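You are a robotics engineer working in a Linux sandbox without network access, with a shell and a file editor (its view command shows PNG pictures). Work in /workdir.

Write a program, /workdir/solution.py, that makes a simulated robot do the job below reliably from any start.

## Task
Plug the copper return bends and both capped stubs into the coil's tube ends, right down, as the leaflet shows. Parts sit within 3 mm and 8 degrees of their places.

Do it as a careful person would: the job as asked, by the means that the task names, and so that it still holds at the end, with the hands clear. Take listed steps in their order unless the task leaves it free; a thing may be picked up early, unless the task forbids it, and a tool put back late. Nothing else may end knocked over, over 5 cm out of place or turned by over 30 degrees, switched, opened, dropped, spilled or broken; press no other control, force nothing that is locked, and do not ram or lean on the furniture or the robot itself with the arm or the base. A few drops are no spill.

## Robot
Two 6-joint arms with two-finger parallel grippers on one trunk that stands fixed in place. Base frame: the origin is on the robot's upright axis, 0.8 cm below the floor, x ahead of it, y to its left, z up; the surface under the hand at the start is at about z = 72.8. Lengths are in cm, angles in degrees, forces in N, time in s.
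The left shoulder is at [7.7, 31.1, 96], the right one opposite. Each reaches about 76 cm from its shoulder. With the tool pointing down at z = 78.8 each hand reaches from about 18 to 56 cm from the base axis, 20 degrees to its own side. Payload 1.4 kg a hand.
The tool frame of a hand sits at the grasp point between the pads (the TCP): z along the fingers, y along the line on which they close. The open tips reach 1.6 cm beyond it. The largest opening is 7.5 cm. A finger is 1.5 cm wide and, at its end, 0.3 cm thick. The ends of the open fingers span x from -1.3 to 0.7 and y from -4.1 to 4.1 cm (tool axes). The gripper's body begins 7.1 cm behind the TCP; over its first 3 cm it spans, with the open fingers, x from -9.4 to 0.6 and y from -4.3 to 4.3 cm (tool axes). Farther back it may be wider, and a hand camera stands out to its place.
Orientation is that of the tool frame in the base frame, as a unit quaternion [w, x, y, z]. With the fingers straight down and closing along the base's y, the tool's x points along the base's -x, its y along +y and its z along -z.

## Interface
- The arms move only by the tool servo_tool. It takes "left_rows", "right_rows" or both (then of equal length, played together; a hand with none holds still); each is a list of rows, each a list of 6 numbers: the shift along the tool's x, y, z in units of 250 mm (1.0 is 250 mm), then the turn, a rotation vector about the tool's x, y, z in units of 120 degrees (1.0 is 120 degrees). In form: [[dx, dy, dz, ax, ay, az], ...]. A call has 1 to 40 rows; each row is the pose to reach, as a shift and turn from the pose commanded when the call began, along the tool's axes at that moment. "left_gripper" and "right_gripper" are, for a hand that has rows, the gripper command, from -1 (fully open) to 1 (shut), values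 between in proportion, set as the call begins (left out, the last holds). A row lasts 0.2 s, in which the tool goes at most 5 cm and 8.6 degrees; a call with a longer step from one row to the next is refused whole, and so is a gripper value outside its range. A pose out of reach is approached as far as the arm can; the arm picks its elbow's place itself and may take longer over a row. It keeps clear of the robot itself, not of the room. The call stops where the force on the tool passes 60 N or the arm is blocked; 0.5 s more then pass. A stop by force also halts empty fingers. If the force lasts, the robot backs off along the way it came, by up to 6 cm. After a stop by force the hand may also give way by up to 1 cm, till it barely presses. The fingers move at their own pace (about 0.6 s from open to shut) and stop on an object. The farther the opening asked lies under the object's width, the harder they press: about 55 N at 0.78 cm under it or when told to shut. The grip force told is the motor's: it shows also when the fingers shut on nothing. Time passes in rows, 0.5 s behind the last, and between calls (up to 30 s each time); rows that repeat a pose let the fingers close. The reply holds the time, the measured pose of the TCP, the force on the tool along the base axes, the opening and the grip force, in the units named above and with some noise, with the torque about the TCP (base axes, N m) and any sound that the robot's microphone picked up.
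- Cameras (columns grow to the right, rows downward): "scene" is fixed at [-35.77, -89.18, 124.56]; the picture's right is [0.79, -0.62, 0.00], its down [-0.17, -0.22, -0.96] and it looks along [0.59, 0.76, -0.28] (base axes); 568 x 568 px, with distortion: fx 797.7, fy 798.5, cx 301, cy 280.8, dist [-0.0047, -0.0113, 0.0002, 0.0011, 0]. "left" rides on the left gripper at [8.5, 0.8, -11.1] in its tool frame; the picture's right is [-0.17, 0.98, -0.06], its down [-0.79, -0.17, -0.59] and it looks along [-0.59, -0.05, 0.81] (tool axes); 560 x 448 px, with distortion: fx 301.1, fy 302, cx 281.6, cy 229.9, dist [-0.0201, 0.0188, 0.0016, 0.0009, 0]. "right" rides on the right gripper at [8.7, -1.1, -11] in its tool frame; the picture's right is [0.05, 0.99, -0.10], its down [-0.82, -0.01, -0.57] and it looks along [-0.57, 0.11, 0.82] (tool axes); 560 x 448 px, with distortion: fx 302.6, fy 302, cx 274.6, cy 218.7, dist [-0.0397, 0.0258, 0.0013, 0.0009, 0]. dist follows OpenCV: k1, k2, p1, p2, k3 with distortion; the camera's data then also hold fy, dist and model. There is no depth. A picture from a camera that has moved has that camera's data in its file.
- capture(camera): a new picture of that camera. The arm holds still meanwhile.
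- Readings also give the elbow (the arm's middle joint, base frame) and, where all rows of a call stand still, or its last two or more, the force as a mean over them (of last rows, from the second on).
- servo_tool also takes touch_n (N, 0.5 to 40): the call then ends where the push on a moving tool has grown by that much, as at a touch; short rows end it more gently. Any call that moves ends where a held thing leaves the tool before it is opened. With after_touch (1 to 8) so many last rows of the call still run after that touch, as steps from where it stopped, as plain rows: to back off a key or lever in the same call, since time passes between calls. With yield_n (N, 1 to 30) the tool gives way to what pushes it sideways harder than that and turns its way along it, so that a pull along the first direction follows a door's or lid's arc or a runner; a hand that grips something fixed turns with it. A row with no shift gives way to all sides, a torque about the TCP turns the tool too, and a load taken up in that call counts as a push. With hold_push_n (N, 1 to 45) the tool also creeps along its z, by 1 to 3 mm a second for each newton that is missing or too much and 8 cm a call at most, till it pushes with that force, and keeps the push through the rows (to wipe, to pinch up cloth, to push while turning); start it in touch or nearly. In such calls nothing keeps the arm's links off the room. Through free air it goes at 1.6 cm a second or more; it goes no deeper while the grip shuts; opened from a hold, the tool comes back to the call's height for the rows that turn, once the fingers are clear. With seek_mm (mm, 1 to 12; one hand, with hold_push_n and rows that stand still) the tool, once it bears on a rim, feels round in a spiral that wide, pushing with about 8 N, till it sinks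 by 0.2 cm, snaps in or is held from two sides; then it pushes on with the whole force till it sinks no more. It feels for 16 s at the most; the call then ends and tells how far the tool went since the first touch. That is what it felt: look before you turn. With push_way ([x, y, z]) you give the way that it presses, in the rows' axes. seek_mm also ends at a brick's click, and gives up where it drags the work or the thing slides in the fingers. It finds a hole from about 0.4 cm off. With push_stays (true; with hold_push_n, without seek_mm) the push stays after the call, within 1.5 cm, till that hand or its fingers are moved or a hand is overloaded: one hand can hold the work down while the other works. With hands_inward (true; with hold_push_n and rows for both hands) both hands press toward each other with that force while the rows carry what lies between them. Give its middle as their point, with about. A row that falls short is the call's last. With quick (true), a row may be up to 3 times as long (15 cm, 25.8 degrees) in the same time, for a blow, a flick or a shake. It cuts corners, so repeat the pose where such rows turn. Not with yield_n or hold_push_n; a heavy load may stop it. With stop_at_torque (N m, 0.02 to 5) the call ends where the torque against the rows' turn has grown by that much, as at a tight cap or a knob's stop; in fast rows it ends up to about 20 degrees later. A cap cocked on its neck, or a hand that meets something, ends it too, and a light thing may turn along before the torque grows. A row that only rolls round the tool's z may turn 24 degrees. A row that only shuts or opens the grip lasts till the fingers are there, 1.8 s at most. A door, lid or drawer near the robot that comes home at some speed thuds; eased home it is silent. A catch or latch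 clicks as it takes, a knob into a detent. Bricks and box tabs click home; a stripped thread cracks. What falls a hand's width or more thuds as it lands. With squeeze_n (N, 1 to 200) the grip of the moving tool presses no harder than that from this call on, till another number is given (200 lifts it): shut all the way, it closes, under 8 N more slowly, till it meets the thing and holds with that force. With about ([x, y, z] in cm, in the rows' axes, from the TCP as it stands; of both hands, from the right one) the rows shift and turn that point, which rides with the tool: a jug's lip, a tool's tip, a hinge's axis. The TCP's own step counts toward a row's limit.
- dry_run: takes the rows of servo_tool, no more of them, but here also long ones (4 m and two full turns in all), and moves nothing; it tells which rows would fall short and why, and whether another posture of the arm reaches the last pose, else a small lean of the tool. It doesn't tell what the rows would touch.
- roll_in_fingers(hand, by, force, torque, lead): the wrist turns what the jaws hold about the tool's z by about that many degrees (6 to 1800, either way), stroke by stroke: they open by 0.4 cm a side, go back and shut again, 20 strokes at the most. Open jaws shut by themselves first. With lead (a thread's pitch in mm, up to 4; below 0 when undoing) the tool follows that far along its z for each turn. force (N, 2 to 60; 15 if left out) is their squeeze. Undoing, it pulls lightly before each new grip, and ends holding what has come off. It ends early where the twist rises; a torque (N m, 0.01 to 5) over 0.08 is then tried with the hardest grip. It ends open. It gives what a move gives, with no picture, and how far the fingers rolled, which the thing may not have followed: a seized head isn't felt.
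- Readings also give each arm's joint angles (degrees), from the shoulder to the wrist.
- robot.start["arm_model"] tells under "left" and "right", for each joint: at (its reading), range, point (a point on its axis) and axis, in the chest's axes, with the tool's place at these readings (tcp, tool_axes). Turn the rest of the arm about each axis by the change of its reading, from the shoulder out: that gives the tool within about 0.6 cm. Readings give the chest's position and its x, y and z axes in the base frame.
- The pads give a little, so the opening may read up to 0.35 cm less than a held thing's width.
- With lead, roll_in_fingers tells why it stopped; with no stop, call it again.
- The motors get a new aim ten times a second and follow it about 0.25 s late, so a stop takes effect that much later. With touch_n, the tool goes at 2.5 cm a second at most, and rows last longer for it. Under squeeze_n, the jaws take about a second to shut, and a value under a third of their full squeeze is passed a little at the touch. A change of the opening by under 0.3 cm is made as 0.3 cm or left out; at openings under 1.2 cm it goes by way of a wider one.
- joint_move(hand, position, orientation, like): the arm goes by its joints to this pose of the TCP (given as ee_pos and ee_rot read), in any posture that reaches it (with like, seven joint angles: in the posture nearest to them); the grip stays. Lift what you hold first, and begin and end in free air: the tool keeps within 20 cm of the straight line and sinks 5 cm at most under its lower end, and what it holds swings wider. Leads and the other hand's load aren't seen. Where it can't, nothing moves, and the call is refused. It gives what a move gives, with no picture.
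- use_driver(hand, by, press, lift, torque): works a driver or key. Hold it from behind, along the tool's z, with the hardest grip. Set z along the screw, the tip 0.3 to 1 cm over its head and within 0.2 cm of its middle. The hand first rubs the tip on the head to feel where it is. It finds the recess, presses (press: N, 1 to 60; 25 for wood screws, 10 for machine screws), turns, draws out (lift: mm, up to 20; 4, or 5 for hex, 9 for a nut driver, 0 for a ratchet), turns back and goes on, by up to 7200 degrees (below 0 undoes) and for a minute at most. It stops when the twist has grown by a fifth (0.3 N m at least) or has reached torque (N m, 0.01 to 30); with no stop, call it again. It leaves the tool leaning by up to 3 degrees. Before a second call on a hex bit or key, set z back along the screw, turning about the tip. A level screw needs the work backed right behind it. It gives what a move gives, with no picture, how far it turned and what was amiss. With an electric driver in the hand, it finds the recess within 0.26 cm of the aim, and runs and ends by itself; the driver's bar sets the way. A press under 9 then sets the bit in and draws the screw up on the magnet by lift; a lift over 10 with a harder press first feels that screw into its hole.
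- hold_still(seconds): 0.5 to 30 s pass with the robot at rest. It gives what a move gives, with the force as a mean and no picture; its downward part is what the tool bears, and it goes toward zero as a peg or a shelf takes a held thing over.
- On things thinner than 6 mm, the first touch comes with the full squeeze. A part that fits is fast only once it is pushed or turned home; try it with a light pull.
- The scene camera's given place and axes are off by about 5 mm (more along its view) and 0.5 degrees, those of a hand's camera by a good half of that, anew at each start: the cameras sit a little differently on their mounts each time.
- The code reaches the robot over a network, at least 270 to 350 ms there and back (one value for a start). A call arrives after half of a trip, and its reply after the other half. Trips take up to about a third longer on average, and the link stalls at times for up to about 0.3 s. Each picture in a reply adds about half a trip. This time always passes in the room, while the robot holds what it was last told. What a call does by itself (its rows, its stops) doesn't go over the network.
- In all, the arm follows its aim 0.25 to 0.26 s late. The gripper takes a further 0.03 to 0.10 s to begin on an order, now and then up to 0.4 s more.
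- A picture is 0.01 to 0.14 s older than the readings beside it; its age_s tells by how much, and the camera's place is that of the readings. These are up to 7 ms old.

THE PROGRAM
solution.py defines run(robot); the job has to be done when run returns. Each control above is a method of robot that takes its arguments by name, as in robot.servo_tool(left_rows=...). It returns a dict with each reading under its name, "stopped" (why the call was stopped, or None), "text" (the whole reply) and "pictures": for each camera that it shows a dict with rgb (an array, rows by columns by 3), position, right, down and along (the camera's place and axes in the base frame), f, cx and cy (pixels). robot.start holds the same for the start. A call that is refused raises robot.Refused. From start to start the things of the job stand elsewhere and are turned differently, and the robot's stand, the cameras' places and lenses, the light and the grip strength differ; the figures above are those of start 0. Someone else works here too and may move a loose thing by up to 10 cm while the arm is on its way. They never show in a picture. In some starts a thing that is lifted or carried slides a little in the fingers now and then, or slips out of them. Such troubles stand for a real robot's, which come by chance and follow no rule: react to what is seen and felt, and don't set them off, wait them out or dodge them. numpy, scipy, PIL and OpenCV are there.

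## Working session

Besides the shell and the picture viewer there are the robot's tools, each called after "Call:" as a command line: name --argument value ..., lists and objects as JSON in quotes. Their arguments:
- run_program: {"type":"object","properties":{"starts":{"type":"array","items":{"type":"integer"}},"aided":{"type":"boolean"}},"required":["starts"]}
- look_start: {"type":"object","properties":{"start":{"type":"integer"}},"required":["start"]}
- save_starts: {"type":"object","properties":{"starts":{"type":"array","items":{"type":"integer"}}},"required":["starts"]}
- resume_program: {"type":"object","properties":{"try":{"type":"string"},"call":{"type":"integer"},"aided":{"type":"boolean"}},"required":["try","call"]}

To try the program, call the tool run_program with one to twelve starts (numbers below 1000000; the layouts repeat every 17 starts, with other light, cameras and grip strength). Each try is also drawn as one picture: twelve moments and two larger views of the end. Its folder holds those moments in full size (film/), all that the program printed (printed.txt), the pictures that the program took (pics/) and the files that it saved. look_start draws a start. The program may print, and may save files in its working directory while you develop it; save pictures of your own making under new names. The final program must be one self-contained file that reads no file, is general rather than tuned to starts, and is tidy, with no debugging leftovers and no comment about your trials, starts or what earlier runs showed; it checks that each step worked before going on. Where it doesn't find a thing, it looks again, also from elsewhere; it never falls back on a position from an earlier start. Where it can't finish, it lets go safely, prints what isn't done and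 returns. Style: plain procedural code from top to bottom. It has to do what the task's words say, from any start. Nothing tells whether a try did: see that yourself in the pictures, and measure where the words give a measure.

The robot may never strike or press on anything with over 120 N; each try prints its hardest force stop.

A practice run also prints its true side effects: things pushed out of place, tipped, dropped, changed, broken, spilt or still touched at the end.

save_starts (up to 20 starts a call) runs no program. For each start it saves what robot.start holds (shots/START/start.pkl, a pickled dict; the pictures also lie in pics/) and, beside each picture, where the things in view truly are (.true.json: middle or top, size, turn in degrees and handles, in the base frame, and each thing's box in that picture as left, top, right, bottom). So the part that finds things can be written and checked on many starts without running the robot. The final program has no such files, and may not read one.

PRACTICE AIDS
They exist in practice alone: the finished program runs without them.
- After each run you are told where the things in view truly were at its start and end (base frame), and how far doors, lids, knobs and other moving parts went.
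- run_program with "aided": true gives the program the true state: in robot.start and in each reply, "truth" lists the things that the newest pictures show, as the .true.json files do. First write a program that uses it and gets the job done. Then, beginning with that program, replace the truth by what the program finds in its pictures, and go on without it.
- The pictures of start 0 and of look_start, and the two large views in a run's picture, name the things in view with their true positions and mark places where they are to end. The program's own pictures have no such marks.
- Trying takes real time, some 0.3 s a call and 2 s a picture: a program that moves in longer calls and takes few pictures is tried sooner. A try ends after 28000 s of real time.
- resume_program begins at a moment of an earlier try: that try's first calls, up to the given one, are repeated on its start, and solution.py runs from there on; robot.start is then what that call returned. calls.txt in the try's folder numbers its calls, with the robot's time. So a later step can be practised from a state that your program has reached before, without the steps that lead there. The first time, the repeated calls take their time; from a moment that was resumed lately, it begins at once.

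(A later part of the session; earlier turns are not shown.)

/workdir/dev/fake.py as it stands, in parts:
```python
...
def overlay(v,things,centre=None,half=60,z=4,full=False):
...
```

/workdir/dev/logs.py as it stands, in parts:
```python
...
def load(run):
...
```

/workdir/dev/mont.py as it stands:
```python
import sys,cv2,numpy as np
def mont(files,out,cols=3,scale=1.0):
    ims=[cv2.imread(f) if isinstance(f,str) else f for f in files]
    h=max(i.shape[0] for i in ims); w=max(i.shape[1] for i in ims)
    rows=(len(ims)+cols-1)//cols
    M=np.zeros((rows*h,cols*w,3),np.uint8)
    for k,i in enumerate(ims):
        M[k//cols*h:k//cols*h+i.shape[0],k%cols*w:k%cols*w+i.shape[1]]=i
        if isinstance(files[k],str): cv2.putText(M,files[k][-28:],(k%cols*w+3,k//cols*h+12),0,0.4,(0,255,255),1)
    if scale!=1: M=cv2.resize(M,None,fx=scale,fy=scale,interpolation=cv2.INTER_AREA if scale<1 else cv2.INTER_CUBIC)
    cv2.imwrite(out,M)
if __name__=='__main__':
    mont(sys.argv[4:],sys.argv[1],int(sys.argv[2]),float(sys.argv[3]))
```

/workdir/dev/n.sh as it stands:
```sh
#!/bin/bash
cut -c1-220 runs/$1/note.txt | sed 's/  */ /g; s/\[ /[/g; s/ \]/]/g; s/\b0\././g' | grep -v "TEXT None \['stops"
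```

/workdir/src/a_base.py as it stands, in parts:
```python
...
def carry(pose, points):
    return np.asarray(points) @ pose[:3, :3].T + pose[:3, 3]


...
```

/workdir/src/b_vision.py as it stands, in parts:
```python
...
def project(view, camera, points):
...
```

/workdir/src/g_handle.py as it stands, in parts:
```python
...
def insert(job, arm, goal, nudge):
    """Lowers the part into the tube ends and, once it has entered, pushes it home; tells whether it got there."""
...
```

```bash
cd /workdir && dev/n.sh 014_start14 | grep -v "errors\|drop\|FOUND" | head -90
```

```text
[68] PLAN 0 bend left [-3. 23. -12.] 1.00 (0, -18, 0, np.float64(2.1)) 1.00 1.42
[72] part 10 [.09 -.19 -. -1.36] .99 tool [-.22 .19 -. .34 -.09 -.86]
[74] part 4 [. .35 .03 .27] .96 tool [.2 .39 .31 -.5 .22 -.07]
[76] part 1.80 [.01 .02 .02 -.23] .93 tool [.01 .37 .22 -.62 .31 -.35]
[78] part 0 [.05 .05 .02 .16] .93 tool [.11 .05 .07 .06 -. .33]
[80] grip 1.04 [.12 .07 .06 .04 -. .28]
[86] held [.11 .3 -.03 -.16 -1.69 .29] .98 [(.9, 241), (.9, 340)]
[89] held [-.04 -.05 .02 -.24 .7 -.18] .98 [(.86, 215), (.9, 340)]
[89] off [-.21 .19 -.] [.88 .02 .17]
[90] trim [. . . -.54 -.58 .] [-.05 -.14 -.09 -.47 -.47 .1]
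[91] trim [. . . -.08 -.15 -.] [-.09 .02 -.01 -.07 -.09 -.04]
[93] held [.03 .03 -.04 .17 -.1 -.15] .97 [(.9, 212), (.91, 341)]
[93] off [.08 .02 -.] [.95 -.51 -.7]
[94] trim [. . . .18 -.06 .] [-. -.05 -.02 .32 -.06 .13]
[96] held [-.01 -.02 . .06 -.15 -.07] .98 [(.87, 211), (.89, 340)]
[96] off [-.04 -.04 -.01] [.98 -.61 -.75]
[99] held [-.28 -.57 1.09 -20.8 3.51 -1.95] .76 [(.84, 190), (.89, 332)]
[99] push 0 [-.22 -.47 1.22 -21.14 4.52 -2.33] TRUE [.1 -.05 .16] 3
[103] held [.13 .26 -.14 3.2 -1.56 5.32] .92 [(.91, 190), (.9, 341)]
[103] off [-.45 .08 .16] [1.28 1.23 -1.34]
[104] trim [. . -. -1.3 .09 -2.29] [-.02 -. -.11 -.33 -.07 -2.36]
[105] trim [. . -. -1.1 .1 -1.5] [-.01 -.03 .03 -.3 .05 -1.43]
[106] trim [. . -. -.9 .09 -.78] [-.02 .03 -.02 -.1 . -.72]
[107] trim [. . -. -.85 .08 -.42] [-.01 .02 -. -.09 -.01 -.38]
[108] trim [. . -. -.78 .08 -.] [. -.02 .01 -.02 .01 -.]
[109] trim [. . -. -.76 .08 -.] [.02 -.01 -.01 . -.01 .01]
[111] held [.02 .07 -.07 .07 .07 -.49] .91 [(.9, 210), (.9, 340)]
[111] off [-.26 .12 -.01] [1.23 1.09 -1.82]
[112] trim [. . -. -.58 -.23 .] [.06 -.04 .01 -.31 -.32 .11]
[113] trim [. . -. -.28 -. .] [. -.01 .04 -.06 -.06 -.]
[114] trim [-. . -. -.23 . .] [.05 .01 -.04 -.04 -.03 -.04]
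[115] trim [-. . -. -.18 .1 .] [-.02 .01 -. -.01 .06 .05]
[116] trim [-. . -. -.18 .08 .] [.02 -.01 -.01 . .01 -.05]
[117] trim [-. . -. -.18 .09 .] [.01 .01 . -.01 -. .]
[119] held [. .04 -. .3 .25 .2] .91 [(.89, 215), (.91, 338)]
[119] off [-.09 -.01 -.] [1.25 .93 -2.]
[120] trim [-. . -. -.18 .08 .] [.05 -.01 -.01 -.02 .06 .06]
[121] trim [-. . -. -.18 .1 .] [.04 . -. -. .01 .01]
[122] trim [-. -. -. -.17 .16 .] [-.04 -. . . -.01 -.01]
[123] trim [-. -. -. -.17 .15 .] [.04 . -. -. .01 .01]
[124] trim [-. -. -. -.17 .16 .] [.01 . -. -. -. .]
[125] trim [-. -. -. -.17 .19 .] [. . . . . .]
[127] held [. . -.01 -.14 .11 .07] .90 [(.89, 214), (.91, 338)]
[127] off [-.08 -.02 .] [1.25 .75 -1.92]
[128] trim [-. . -. -.17 .09 -.] [.01 . -.04 -. .04 .05]
[129] trim [-. . -. -.16 .09 -.] [.01 . -. -. -. .]
[130] trim [-. . -. -.16 .09 -.] [-. -.01 -. .01 -. -.]
[131] trim [-. . -. -.16 .09 -.] [.03 .01 . -.01 .02 .01]
[132] trim [-. . -. -.15 .1 -.] [-. -.01 -.01 .02 .02 -.]
[133] trim [-. . -. -.14 .1 -.] [-. .02 -.01 -.02 . .]
[135] held [.01 -. . -.31 -.06 -.46] .91 [(.89, 215), (.9, 339)]
[135] off [-.07 -.02 -.01] [1.25 .46 -2.04]
[138] held [-.01 -.01 -. -.02 .47 .02] .91 [(.92, 213), (.92, 337)]
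[138] push 0 [.22 -.12 2.31 .45 -1.04 -.32] TRUE [.28 -.37 1.57] 19
[142] held [.01 .02 -.02 .01 .65 -.24] .93 [(.86, 212), (.9, 337)]
[142] push 8 [.18 -.15 2.27 .25 -.28 -.56] TRUE [.27 -.47 1.57] 19
[146] held [-. .02 .04 .38 .05 .49] .88 [(.9, 203), (.92, 331)]
[146] off [-.42 -.2 .01] [.88 .06 .07]
[147] trim [-. -. -. -.79 .79 -.] [.08 -.16 -.01 -.03 .33 -.01]
[148] trim [-. -. -. -.77 .77 -.] [.11 -. -.01 . .11 .04]
[149] trim [-. -. -. -.77 .73 -.] [-. . -. -. .01 -.06]
[150] trim [-. -. -. -.77 .71 -.] [-.01 .01 -. .01 .03 -.]
[151] trim [-. -. -. -.77 .68 -.] [.04 .02 -.04 -.04 -.26 .02]
[152] trim [-. -. -. -.74 .74 -.] [.1 -.01 .01 . .35 -.03]
[154] held [-. -.03 .02 -.18 .31 -.48] .90 [(.9, 205), (.92, 332)]
[154] off [-.4 -.24 -.01] [.88 .18 .19]
[155] trim [-. -. -. -.7 .89 .] [.03 -.01 -.05 .06 .2 .02]
[156] trim [-. -. -. -.7 .72 .] [.11 .05 -.01 -.04 -. -.08]
[157] trim [-. -. -. -.7 .78 .28] [.04 -. -.01 -. .06 -.02]
[158] trim [-. -. -. -.7 .74 .29] [.05 -. .01 .01 .01 .02]
[159] trim [-. -. -. -.7 .8 .3] [.07 -.06 .02 .03 .04 .08]
[160] trim [-. -. -. -.69 .9 .31] [-.04 .01 -.03 .1 .04 .21]
[162] held [.01 .02 .02 -.12 .26 .19] .90 [(.91, 201), (.93, 333)]
[162] off [-.41 -.23 -.] [.89 .34 .45]
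[163] trim [-. -. -. -.74 .87 .] [.07 -.07 -.06 .03 .08 .05]
[164] trim [-. -. -. -.74 .86 .] [.05 . -. -. .01 .02]
[165] trim [-. -. -. -.74 .88 .] [. . . . . .]
[166] trim [-. -. -. -.74 .88 .] [-.09 . .01 . .01 -.03]
[167] trim [-. -. -. -.74 .83 .] [.05 -. .01 .01 .01 .02]
[168] trim [-. -. -. -.74 .84 .] [-.07 -.01 . -.01 .03 -.03]
[170] held [.01 -.01 -. -.39 -.04 -.41] .94 [(.91, 200), (.93, 333)]
[170] off [-.39 -.24 -.02] [.87 .09 .41]
[171] trim [-. -. -. -.67 .87 .34] [.08 -.08 -.01 .12 .11 .16]
[172] trim [-. -. -. -.67 .85 .28] [-.02 .01 -.02 .06 .01 .18]
[173] trim [-. -. -. -.66 .83 .] [.01 . -. -. -. .]
[174] trim [-. -. -. -.66 .84 .] [-.02 -. . . .01 -.01]
[175] trim [-. -. -. -.66 .82 .] [.01 . -. -. -. .]
[176] trim [-. -. -. -.66 .83 .] [. . . . . .]
[178] held [-.02 .02 -.01 .75 .67 .35] .92 [(.91, 203), (.93, 332)]
[178] off [-.42 -.22 .] [.86 .89 1.08]
```

```bash
cd /workdir && cat dev/fake.py && cat dev/ed.py && cat dev/build.sh && cat src/e_parts.py
```

```text
import pickle,sys,glob,os
import numpy as np,cv2
from mont import mont
np.set_printoptions(precision=2,suppress=True,linewidth=200)
for _f in sorted(glob.glob('src/*.py')): exec(compile(open(_f).read(),_f,'exec'))
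class Fake:
    Refused=Exception
    def __init__(s,L): s.start=L[0][2];s.L=L;s.i=0
    def capture(s,camera): return s.L[s.i][2]
def truth_parts(start):
    T={}
    for s in (start%17,start%17+17,start):
      for f in glob.glob(f'shots/{s}/pics/*.true.json'):
        for t in json.load(open(f))['things']: T[(t['name'],)+tuple(np.round(np.array(t['centre'])/3))]=t
    return list(T.values())
import json
def say(*a): print(*['%.2f'%x if isinstance(x,float) else x for x in a])
def deg(g): return np.r_[g[:3],np.degrees(g[3:])]
def overlay(v,things,centre=None,half=60,z=4,full=False):
    if centre is None: centre=project(v,v['camera'],carry(things[0][1],[0,0,2 if things[0][0]=='bend' else 3.5]))
    x0,y0=np.int32(centre)-half
    if full: x0=y0=0
    im=cv2.warpAffine(v['rgb'][...,::-1],np.float32([[z,0,-x0*z],[0,z,-y0*z]]),(int(560*z),int(448*z)) if full else (int(2*half*z),)*2,flags=cv2.INTER_CUBIC)
    for k,(kind,P,*col) in enumerate(things):
        if 'hand' not in v: v['hand']=np.zeros(v['rgb'].shape[:2],np.float32)
        for p in silhouette(v,kind,inv(P)@v['camera'],0)[1]: cv2.circle(im,tuple(int(a) for a in np.round((p-[x0,y0])*z)),1,col[0] if col else (0,255,0),-1)
    return im
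def replay_cmds(L):
    """yields (i, side, commands, joints before, joints after, reply)"""
    rb=Fake(L);A={s:make_arm(rb,s) for s in('left','right')}
    for i,(nm,k,r,t) in enumerate(L):
        if nm=='joint_move' and not isinstance(r,str): a=A[k['hand']];a['command']=a['joints'];note_reply(a,r)
        if nm!='servo_tool' or isinstance(r,str): continue
        s='left' if 'left_rows' in k else 'right';a=A[s];T0=forward(a,a['command'])[0];C=[];q=a['command']
        for row in k[s+'_rows']:
            q=inverse(a,T0@moved(np.eye(4),np.array(row)*ROW_UNITS),q);C.append(q)
        b=a['joints'];c0=a['command'];a['command']=q
        for x in A.values(): note_reply(x,r)
        yield i,s,[c0]+C,b,a['joints'],r
        if r['stopped']:
            for x in A.values(): x['command']=x['joints']
def dry(logf='runs/009_start17/log.pkl'):
    L=pickle.load(open(logf,'rb'));rb=Fake(L);arms=[make_arm(rb,s) for s in('left','right')];arms[0]['partner'],arms[1]['partner']=arms[::-1]
    def send(arm,commands,opening=None):
        arm['joints']=arm['command']=commands[-1];arm['rows']=len(commands)
        if opening is not None: arm['opening']=max(opening,1.1)
    globals()['send']=send;globals()['snap']=lambda a:dict(camera=tool_pose(a)@camera_mount(a))
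    return dict(arms=arms,loose=[],seated=[])
def load_survey(run):
    L=pickle.load(open(f'runs/{run}/log.pkl','rb'));V,A=pickle.load(open(f'runs/{run}/views.pkl','rb'))
    A['left']['partner'],A['right']['partner']=A['right'],A['left']
    for s,v in V: develop(A[s],v);v['side']=s
    return [v for s,v in V],A,log_truth(L)
def log_truth(L):
    S={}
    for n,k,r,t in L:
        if not isinstance(r,str):
            for t in r.get('truth') or []: S[(t['name'],)+tuple(np.round(np.array(t['centre'])))]=t
    c=[t for t in S.values() if 'evap' in t['name']][0];sc=c['size'][0]/32.75
    C=frame(turn('z',c['yaw']+90),np.r_[c['centre'][:2],c['foot_top_z'][1]]);T=[]
    for t in S.values():
        if ('bend' in t['name'] or 'stub' in t['name']):
            p=carry(inv(C),t['centre'])/sc
            if all(norm(p-u['mid'])>1.5 for u in T): T.append(dict(kind=t['name'].split()[0].replace('return','bend'),mid=p,yaw=t['yaw']-c['yaw'],tilt=t['tilt'],foot=(t['foot_top_z'][0]-C[2,3])/sc,size=np.array(t['size'])/sc))
    return T
def sub(f,*pairs):
    s=open('/workdir/src/'+f).read()
    for a,b in pairs:
        if isinstance(a,tuple):
            i=s.index(a[0]);a=s[i:s.index(a[1],i) if a[1] else None]
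        assert s.count(a)==1,(s.count(a),a)
        s=s.replace(a,b)
    open('/workdir/src/'+f,'w').write(s)
#!/bin/bash
# build.sh [extra files]  -> dev solution ; build.sh final -> final solution
cd /workdir
if [ "$1" = final ]; then cat src/*.py | grep -v '^ *say(' > solution.py
else cat src/*.py "$@" dev/devlog.py > solution.py; fi
python3 -m py_compile solution.py && wc -l solution.py; rm -rf __pycache__


# ---------------------------------------------------------------- finding the loose parts

def evidence(views, points):
    """How coppery, yellow and blue each point looks in the pictures that show it."""
    total, shown = np.zeros(points.shape), np.full(points.shape[:-1], 0.5)
    for view in views:
        tones = np.clip((view["tones"] - np.float32([0.6, 0.45, 0.15])) * 2.5, 0, 1)
        tones = cv2.GaussianBlur(cv2.morphologyEx(tones, cv2.MORPH_CLOSE, np.ones((5, 5), np.uint8)), (0, 0), 2)
        pixels = project(view, view["camera"], points)
        visible = sample(1 - view["hand"], pixels) > 0.5
        visible[visible] = ~hidden(view["camera"][:3, 3], points[visible])
        total[visible] += sample(tones, pixels[visible])
        shown += visible
    return total / shown[..., None]


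def probes(kind, rest):
    """Points in and round a part, each with a colour and with how much that colour there speaks for the part."""
    if kind == "bend":
        inside, around = ([(0, radius * np.cos(a), LEG + radius * np.sin(a)) for a in np.radians(angles)]
                          for radius, angles in ((PITCH / 2, (90, 8, 35, 62, 118, 145, 172)), (3.6, (0, 35, 145, 180))))
        inside += [(0, y, 0.45) for y in (-PITCH / 2, PITCH / 2) if rest[2, 2] < 0.5]
        return np.array([(*p, COPPER, 1 / len(inside)) for p in inside] + [(*p, COPPER, -0.17) for p in around])
    cap = PROFILES[kind][-1][4]
    return np.array([(0, 0, 6.3, cap, 0.7)] + [(0, 0, z, COPPER, 0.15) for z in (1.8, 2.8, 3.8)] +
                    [(*point, cap, -0.1) for point in ring(np.array([0, 0, 6.3]), [0, 0, 1], 1.9, 6)[0]])


def rests(kind):
    """The poses in which a part may stand or lie on the level 0, flat or across an edge."""
    leans = [(0, 0), (0, 90), (14, 0), (0, 78), (0, 102), (12, 90), (-12, 90)] if kind == "bend" else [(0, 0), (0, 85)]
    turns = [turn("z", yaw) @ turn("x", x) @ turn("y", y) for x, y in leans
             for yaw in range(0, 360 if x or y else 180 if kind == "bend" else 1, 12)]
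    return [frame(rotation, (0, 0, -(SHAPES[kind]["hulls"] @ rotation[2]).min())) for rotation in turns]


def oddness(pose):
    """A small penalty for standing on top of a rack, for lying and for leaning."""
    return 0.05 * (pose[2, 3] > RACK - 0.2) + 0.03 * (pose[2, 2] < 0.5) + 0.05 * (np.abs(pose[2, :3]).max() < 0.995)


def guess_parts(views):
    """Kinds and poses of parts that the colours suggest, the likeliest first."""
    cell, guesses = 0.3, []
    grid = np.stack(np.meshgrid(*map(np.arange, (-21, -48, BENCH), (10, 48, RACK + 7), [cell] * 3), indexing="ij"), -1)
    colours = np.pad(evidence(views, grid), [(0, 20), (0, 20), (0, 20), (0, 0)])
    for kind in GRIP_HEIGHT:
        for rest, level in product(rests(kind), LEVELS):
            probe = probes(kind, rest)
            pose, colour = moved(rest, [*-carry(rest, probe[0, :3])[:2], level]), np.int32(probe[:, 3])
            x, y, z = np.int32(np.round((carry(pose, probe[:, :3]) - [0, 0, BENCH]) / cell)).T
            i, j = np.nonzero((colours[:-20, :-20, z[0], colour[0]] > 0.4) & (grid[:, :, 0, 0] > BENCH_EDGE))
            scores = colours[i[:, None] + x, j[:, None] + y, z, colour] @ probe[:, 4] - oddness(pose)
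            guesses += [(scores[k], kind, moved(pose, [*grid[i[k], j[k], 0, :2], 0]))
                        for k in np.flatnonzero(scores > 0.33)]
    return sorted(guesses, key=lambda guess: -guess[0])


def ground(points, boxes, margin):
    inside = (points[:, None, :2] > boxes[:, 0, :2] - margin) & (points[:, None, :2] < boxes[:, 1, :2] + margin)
    return np.where(inside.all(2), boxes[:, 1, 2], BENCH).max(1)


def unrest(kind, pose):
    """How far a part in this pose would float or be sunk.  Upright parts stand in the racks' holes, on the board."""
    own, boxes = SHAPES[kind]["hulls"].reshape(-1, 3), BOXES[2:4 if pose[2, 2] > 0.5 else None]
    points = carry(pose, own)
    gaps = points[:, 2] - ground(points, boxes, 0.35)
    return max(0, gaps[own[:, 1] > 0].min(), gaps[own[:, 1] < 0].min(), (ground(points, boxes, -0.45) - points[:, 2]).max())


def fit_resting(views, kind, pose, things):
    """Fits a part without changing its lean and sets it on the ground; gives its pose and a mark."""
    pose = sight_part(views, kind, pose, spread(0.4, (0.02, 0.02, 5)), things, slack=2.5)[0]
    drops = np.array(LEVELS) - carry(pose, SHAPES[kind]["hulls"])[..., 2].min()
    cost, drop = min((0.2 * abs(drop) + 0.19 * unrest(kind, raised(pose, drop)), drop) for drop in drops)
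    pose, share = sight_part(views, kind, raised(pose, drop), spread((0.3, 0.3, 0.002), (0.02, 0.02, 4)), things, slack=2.5)
    return pose, share - 0.7 * cost - oddness(pose)


def find_parts(views, known):
    """The parts that the pictures show besides the known ones."""
    tried, fitted, found = np.full((1, 3), 99.0), [], []
    for score, kind, pose in guess_parts(views):
        middle = carry(pose, [0, 0, 1.2 if kind == "bend" else 6.3])
        apart = norm(tried - middle, axis=1)
        if len(tried) < 160 and apart.min() > 0.65 and (apart < 2.5).sum() < 5:
            tried = np.vstack([tried, middle])
            showing = [view for view in views if len(silhouette(view, kind, inv(pose) @ view["camera"], 0)[0]) >= 16]
            pose, mark = fit_resting(showing, kind, pose, known) if len(showing) > 1 else (pose, 0)
            say("guess", kind, score, carry(pose, [0, 0, 1.85]), mark)
            if mark > 0.55:
                fitted.append((mark + 0.6 * score + (kind != "bend"), kind, pose, showing))
    for score, kind, pose, showing in sorted(fitted, key=lambda entry: -entry[0]):
        things = known + found
        own, taken = (np.array([cover(view, some) for view in showing]) for some in ([dict(kind=kind, pose=pose)], things))
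        if (own * taken).sum() < 0.4 * own.sum():
            leans = [(0, 0), (14, 0), (-14, 0)] if pose[2, 2] > 0.5 else [(0, 0), (0, 12), (0, -12)]
            trials = [pose @ frame(place=(0, 0, LEG)) @ frame(turn("x", x) @ turn("y", y)) @ frame(place=(0, 0, -LEG))
                      for x, y in leans[:3 if kind == "bend" else 1]]
            pose, mark = max((fit_resting(showing, kind, trial, things) for trial in trials), key=lambda fit: fit[1])
            found.append(dict(kind=kind, pose=pose, doubt=30 * max(0, 0.7 - mark), share=mark))
    return found


def missing(things, kind):
    """How many parts of a kind the job needs beyond these."""
    return sum(step[0] == kind for step in STEPS) - sum(thing["kind"] == kind for thing in things)
```

```bash
cd /workdir && cat > dev/k.py <<'E'
# k.py RUN call... : overlays of kept sightings
import sys;sys.path.insert(0,'dev')
from fake import *
run=sys.argv[1];K=pickle.load(open(f'runs/{run}/kept.pkl','rb'));ims=[]
raw=os.environ.get('RAW')
for c in map(int,sys.argv[2:]):
    for call,tag,kind,V,P in K:
        if call==c:
            for v in V:
                v['hand']=np.float32(np.unpackbits(v['hand']).reshape(v['rgb'].shape[:2]))
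                h=int(4.2*300/norm(carry(P,[0,0,2])-v['camera'][:3,3]))
                im=overlay(v,[(kind,P)][:0 if raw else 1],centre=project(v,v['camera'],carry(P,[0,0,2 if kind=='bend' else 3.5])),half=h,z=190/h)
                im=cv2.resize(im,(380,380));cv2.putText(im,f'{c} {tag}',(4,16),0,0.5,(0,255,255));ims.append(im)
while len(ims)%4: ims.append(np.zeros_like(ims[0]))
cv2.imwrite('v/a.png',np.vstack([np.hstack(ims[i:i+4]) for i in range(0,len(ims),4)]))
E
OMP_NUM_THREADS=1 python3 dev/k.py 014_start14 96 99 103 135
```

```text
(no output)
```

View /workdir/v/a.png

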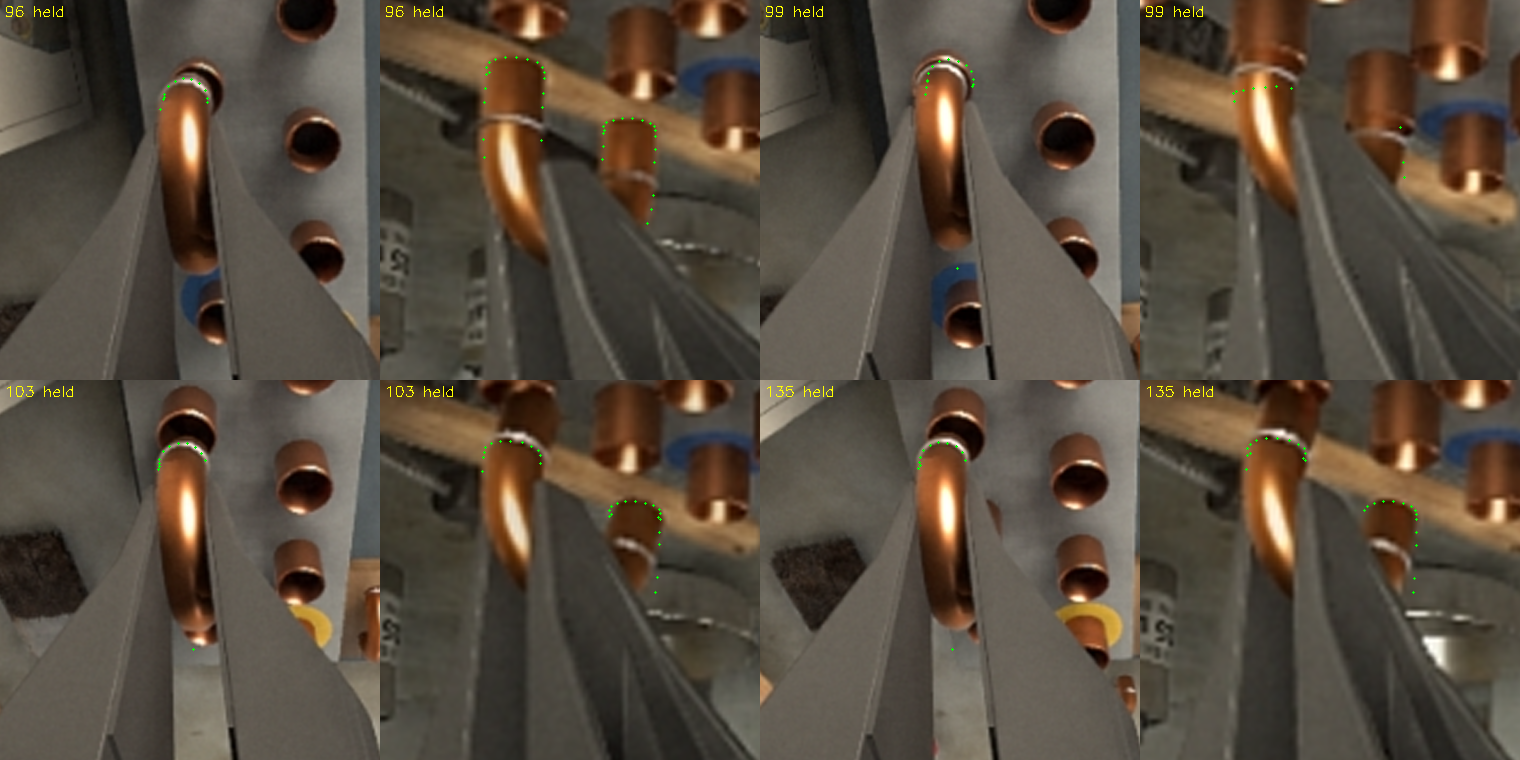

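```bash
cd /workdir && dev/n.sh 014_start14 | grep "push\|check\|SETBACK\|PLAN\|PUT\|TEXT\|REFUSED" | sed 's/np.float64//' | cut -c1-130 | sed -n 1,200p | awk 'NR>12' | head -90
```

```text
[402] push 8 [-.05 .12 .16 1.39 .02 1.62] TRUE [. -.04 .06] 1
[406] push 14 [-.03 .14 .2 1.62 -.64 1.44] TRUE [. -.04 .06] 1
[410] push 21 [-.02 .12 .19 1.39 -.95 1.47] TRUE [. -.04 .06] 1
[414] check .96 .99 [-.11 -.05 -.03 -.38 2.62 .59] TRUE [. -.04 -.04] 0
[414] PLAN 1 bend left [-3. 31. -13.] 1.00 (0, 27, 0, (1.4)) .66 1.19
[444] push 0 [.01 .07 .32 .8 1.41 .88] TRUE [.09 .05 .36] 2
[448] push 8 [.04 .08 -.08 .96 1.43 1.66] TRUE [.09 .05 .06] 2
[452] check .89 .88 [.12 .04 -.12 -1.04 -1.26 3.06] TRUE [.09 .05 -.04] 0
[452] PLAN 2 bend right [2. -23. -12.] 1.00 (-24, 27, 0, (1.2)) 1.22 1.43
[465] TEXT stopped in row 7 (right hand): the held thing left the tool; the commanded pose is now the measured one []
[467] SETBACK the part slipped out of the fingers
[503] PLAN 2 bend right [2. -23. -12.] 1.00 (-24, 27, 0, (1.2)) 1.94 1.43
[552] push 0 [.05 .03 .92 -.88 -.83 -.42] TRUE [-.02 .15 .87] 1
[556] push 8 [.04 -.17 .08 -2.17 -.53 -1.22] TRUE [-.03 .05 .06] 1
[560] check .93 .94 [.01 -.07 -.03 -.49 .21 -.49] TRUE [-.03 .05 -.04] 0
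[560] PLAN 3 bend left [-7. 23. -12.] 1.00 (0, 12, 0, (1.4)) 1.18 1.30
[599] push 0 [.03 .12 .36 .77 .86 .4] TRUE [.03 -.05 .26] 2
[603] push 8 [.55 .08 .41 .09 -1.64 15.15] TRUE [.03 -.05 .06] 2
[607] push 14 [.57 .11 .44 .33 -1.58 15.06] TRUE [.03 -.05 .06] 2
[611] push 21 [.6 .1 .43 -.29 -2.53 15.23] TRUE [.03 -.05 .06] 2
[639] push 0 [-.02 -.18 .61 -9.63 4.97 -.02] TRUE [.13 -.06 .36] 5
[643] push 8 [-.05 -.14 .48 -9.4 4.69 -1.19] TRUE [.13 -.06 .16] 5
[647] push 14 [-.06 -.21 .45 -10.13 3.83 -1.96] TRUE [.13 -.06 .16] 5
[651] push 21 [.03 -.15 .44 -9.27 3.44 .51] TRUE [.13 -.06 .06] 4
[696] push 0 [.08 .07 1.31 1.97 2.65 .79] TRUE [.1 -.36 .77] 10
[700] push 8 [.09 .05 1.37 2.65 2.37 .99] TRUE [.1 -.36 .77] 10
[724] push 0 [.04 -.13 2.01 -.32 1.81 -1.49] TRUE [.21 -.37 1.37] 8
[728] push 8 [-.05 -.1 1.78 -.32 1.51 1.04] TRUE [. -.35 1.27] 8
[743] push 0 [.16 .08 1.91 -1.11 .66 -.8] TRUE [.22 -.17 1.37] 9
[747] push 8 [.12 .08 2.21 -4.78 1.18 -1.48] TRUE [.22 -.17 1.37] 9
[792] push 0 [-.69 -.43 2.54 4.45 .23 .78] TRUE [-.31 -.43 .97] 14
[793] SETBACK the part would not go in
[794] PUT [-10.23 10.47 -12.5] 1.00
[834] PLAN 3 bend left [-10. 10. -13.] 1.00 (0, 12, 0, (1.4)) 1.48 1.30
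[888] push 0 [-.04 .1 .2 1.78 -.12 -1.01] TRUE [.04 .05 .06] 1
[892] push 8 [-.05 .12 .14 1.82 .14 -.91] TRUE [.04 .05 .06] 1
[896] check .91 .87 [.39 .26 -.22 1.86 -8.15 2.46] TRUE [.03 -.05 -.04] 0
[896] PLAN 4 bend left [-14. 9. -13.] 1.00 (0, 12, 0, (1.4)) 1.29 1.37
[930] push 0 [-. .07 1.47 -.8 2.61 .38] TRUE [.27 .63 1.17] 4
[934] push 8 [.14 .36 1.34 .58 .97 5.04] TRUE [.27 .63 1.17] 4
[961] push 0 [.05 .11 1.32 -1.5 -2.24 2.28] TRUE [.02 .05 .77] 3
[965] push 8 [.07 .17 1.41 -1.76 -2.36 2.63] TRUE [.02 .05 .77] 3
[975] push 0 [.37 -.1 1.7 -1.64 -.22 .38] TRUE [.29 -.28 1.17] 1
[1004] push 0 [.06 -.2 1.83 .51 .83 1.01] TRUE [.08 -.37 1.17] 1
[1008] push 8 [.07 -.2 1.86 .94 1.09 1.61] TRUE [.08 -.37 1.17] 1
[1040] push 0 [-.03 .07 .72 2.12 1.49 -.43] TRUE [.01 -.05 .06] 1
[1044] push 8 [-.38 -.39 .05 -16.8 4.72 -5.83] TRUE [.01 -.05 .06] 1
[1048] push 14 [-.38 -.41 .1 -17.53 4.47 -6.54] TRUE [.01 -.05 .06] 1
[1052] push 21 [-.39 -.43 .18 -18.19 5.05 -5.96] TRUE [.01 -.05 -.04] 0
[1064] push 0 [.15 -.28 1.78 .33 -3.23 1.14] TRUE [.27 -.58 1.68] 17
[1065] SETBACK the part would not go in
[1066] PUT [-12.94 7.54 -12.5] 1.00
[1106] PLAN 4 bend left [-11. 16. -12.] -.00 (90, -18, 44, (.8)) 2.39 2.54
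[1137] push 0 [2.3 -1.15 .95 -30.16 -28.25 5.64] TRUE [.01 -.05 .36] 2
[1139] TEXT ['left hand out of reach, approached as far as the arm can: row 7 (row 7: the arm would meet the other arm; short by .
[1141] SETBACK the arm was held up
[1142] PUT [-12.36 15.49 -12.5] 1.00
[1182] PLAN 4 bend left [-13. 7. -13.] 1.00 (0, 27, 0, (1.4)) 1.14 1.12
[1228] push 0 [.94 -.29 -.24 -27.79 -19.87 .75] TRUE [.11 -.06 .56] 2
[1232] push 8 [1.03 -.24 -.54 -28.63 -20.15 3.09] TRUE [.11 -.06 .06] 2
[1236] push 14 [1.65 -.38 .19 -33.68 -24.96 23.68] TRUE [.11 -.06 .06] 2
[1240] push 21 [1.2 -.55 .24 -33.65 -14.63 20.71] TRUE [.11 -.06 .06] 2
[1241] SETBACK the part sits badly in the fingers
[1242] PUT [-10.26 14.86 -12.5] 1.00
[1282] PLAN 4 bend left [-20. 16. -13.] -.00 (90, -18, 22, (.8)) 2.76 4.51
[1306] SETBACK the part sits badly in the fingers
[1307] SETBACK there is no place to put the part down
[1307] SETBACK there is no place to put the part down
```

```bash
cd /workdir && dev/n.sh 014_start10 | grep "push\|check\|SETBACK\|PLAN\|PUT\|TEXT\|REFUSED" | sed 's/np.float64//' | cut -c1-130 | head -40
```

```text
[66] PLAN 0 bend left [-9. 11. -13.] 1.00 (24, 12, 0, (1.3)) 2.24 1.24
[100] push 0 [-.02 .06 .1 1.18 1.59 1.19] TRUE [-.1 .02 .11] 1
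[104] push 8 [-.04 .16 -.09 1.92 1.89 1.19] TRUE [-.1 .02 -.08] 1
[108] check .90 .96 [-.06 -.08 -.07 -.62 1.58 -.36] TRUE [-.1 .02 -.08] 0
[108] PLAN 1 bend right [-10. -15. -12.] 1.00 (0, 27, 0, (1.4)) 1.59 1.39
[138] push 0 [.02 -.06 .48 -1.52 .48 -.31] TRUE [-.02 . .4] 2
[142] push 8 [.01 -.08 .05 -2. 1.27 .04] TRUE [-.03 .1 .02] 2
[146] check .94 .82 [-.1 -.03 -.14 -.23 3.28 -.4] TRUE [-.03 .1 -.08] 0
[146] PLAN 2 bend right [-16. 11. -13.] 1.00 (0, 27, 0, (1.4)) 1.93 1.22
[178] push 0 [-.13 -.01 .57 -1.12 3.63 .81] TRUE [.05 .09 .4] 3
[182] push 8 [-.09 -.02 .05 -1.4 4.14 .18] TRUE [.05 .09 -.08] 3
[186] check .89 .84 [-.25 -.2 -.21 -3.19 11.16 .69] TRUE [.05 .09 -.08] 0
[186] PLAN 3 bend left [-2. 23. -12.] 1.00 (0, 27, 0, (1.4)) 1.55 1.41
[226] push 0 [-.03 .07 .34 1.79 2.42 -.14] TRUE [.03 .02 .21] 2
[230] push 8 [.35 -.18 .19 -.35 1.27 12.9] TRUE [.03 .02 .02] 3
[234] push 14 [.45 -.1 .17 .2 -.22 14.53] TRUE [.03 .02 -.08] 2
[238] push 21 [.51 -.02 .16 .55 -1.47 15.31] TRUE [.03 .02 -.08] 2
[259] push 0 [-.19 -.13 .55 -1.85 10.17 -.58] TRUE [.23 -.06 .4] 8
[263] push 8 [-.23 -.14 .58 -1.88 11.82 -.68] TRUE [.14 -.07 .4] 8
[267] push 14 [-.28 -.1 .48 -.2 12.75 -1.13] TRUE [.14 -.07 .3] 8
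[271] push 21 [-.32 -.06 .35 .48 13.45 -.34] TRUE [.14 -.07 .3] 8
[282] push 0 [-.11 -.06 .98 -.06 -1.91 .68] TRUE [-.16 . .78] 3
[286] push 8 [-.15 -.08 .47 .1 -1.47 -1.18] TRUE [-.16 . .21] 4
[290] push 14 [-.09 -.08 .21 .16 -2.37 -1.02] TRUE [-.16 . -.08] 4
[294] push 21 [-.07 -.04 .2 .48 -2.92 -.87] TRUE [-.16 . -.08] 4
[298] check .83 .85 [-.02 -.04 -.06 -.33 -.92 .48] TRUE [-.06 .01 -.08] 0
[298] PLAN 4 bend left [2. 23. -13.] 1.00 (0, 27, 0, (1.4)) 1.37 1.58
[338] push 0 [.01 -.59 .91 -15.57 -.13 -.59] TRUE [.02 -. .78] 1
[358] push 0 [.1 .04 1.65 1.56 2.18 .68] TRUE [.13 -.09 1.45] 15
[362] push 8 [-. -.39 1.13 -.26 1.82 .72] TRUE [.06 -.38 .88] 14
[374] push 0 [-.08 -.03 1.19 3. 2.96 -3.14] TRUE [.06 -.38 .88] 14
[378] push 8 [.09 -.09 1.25 2.75 1.24 .38] TRUE [.06 -.38 .88] 14
[404] push 0 [.12 .08 1.61 .54 1.64 .29] TRUE [.05 -.29 .69] 11
[408] push 8 [.11 .01 1.74 .69 2.45 .32] TRUE [.05 -.29 .69] 11
[415] push 0 [.03 -.01 1.86 -.35 .55 -1.93] TRUE [-.05 -.3 .59] 10
[419] push 8 [.02 -. 1.97 -.76 1.11 -1.82] TRUE [-.05 -.3 .59] 10
[464] push 0 [.03 .1 2. -.41 1.33 -.41] TRUE [-.05 -.3 .59] 10
[468] push 8 [.03 .05 2.04 -.88 1.21 -.32] TRUE [-.05 -.3 .59] 9
[469] SETBACK the part would not go in
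[470] PUT [-10.17 15.16 -12.5] 1.00
```

```bash
cd /workdir && dev/n.sh 014_start14 | awk -F'[][]' '$2>896 && $2<=930' | grep -v trim | cut -c1-150; OMP_NUM_THREADS=1 python3 dev/k.py 014_start14 $(dev/n.sh 014_start14 | awk -F'[][]' '$2>896 && $2<=930' | grep held | awk -F'[][]' '{print $2}' | head -4)
```

```text
[899] part 4 [.69 .38 .01 -4.22] .84 tool [.86 .24 -.02 -2.16 .28 -3.32]
[901] part 1.80 [.23 -.02 .01 -1.63] .76 tool [.3 .14 -. -.82 -.12 -1.28]
[903] part 0 [.19 .03 .01 -1.12] .56 tool [.3 .37 .12 -1.07 .16 -.7]
[906] grip 1.04 [.01 -.13 .14 -.08 -.46 -.57]
[912] held [-.19 .64 .56 -.23 .32 -8.62] .91 [(.72, 197), (.84, 332)]
[915] held [.12 .04 .09 .94 -1.95 -1.58] .88 [(.82, 139), (.86, 312)]
[915] off [.11 .28 -.04] [1.18 .88 -2.62]
[920] held [-.09 .06 -.02 -.37 1.83 -.32] .87 [(.83, 132), (.86, 320)]
[920] off [-.13 -.06 -.01] [1.15 -.42 -.37]
[924] held [-.07 -.04 .03 -.97 .51 -1.76] .87 [(.84, 136), (.87, 322)]
[924] off [.09 .05 -.06] [1.19 -1.23 -.24]
[927] held [-.03 . . -.36 .84 .06] .88 [(.81, 138), (.86, 319)]
[927] off [-.03 .03 -.03] [1.19 -1.57 .7]
[930] held [-.03 .09 .08 .25 1.02 1.29] .87 [(.78, 129), (.84, 302)]
[930] push 0 [-. .07 1.47 -.8 2.61 .38] TRUE [.27 .63 1.17] 4
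```

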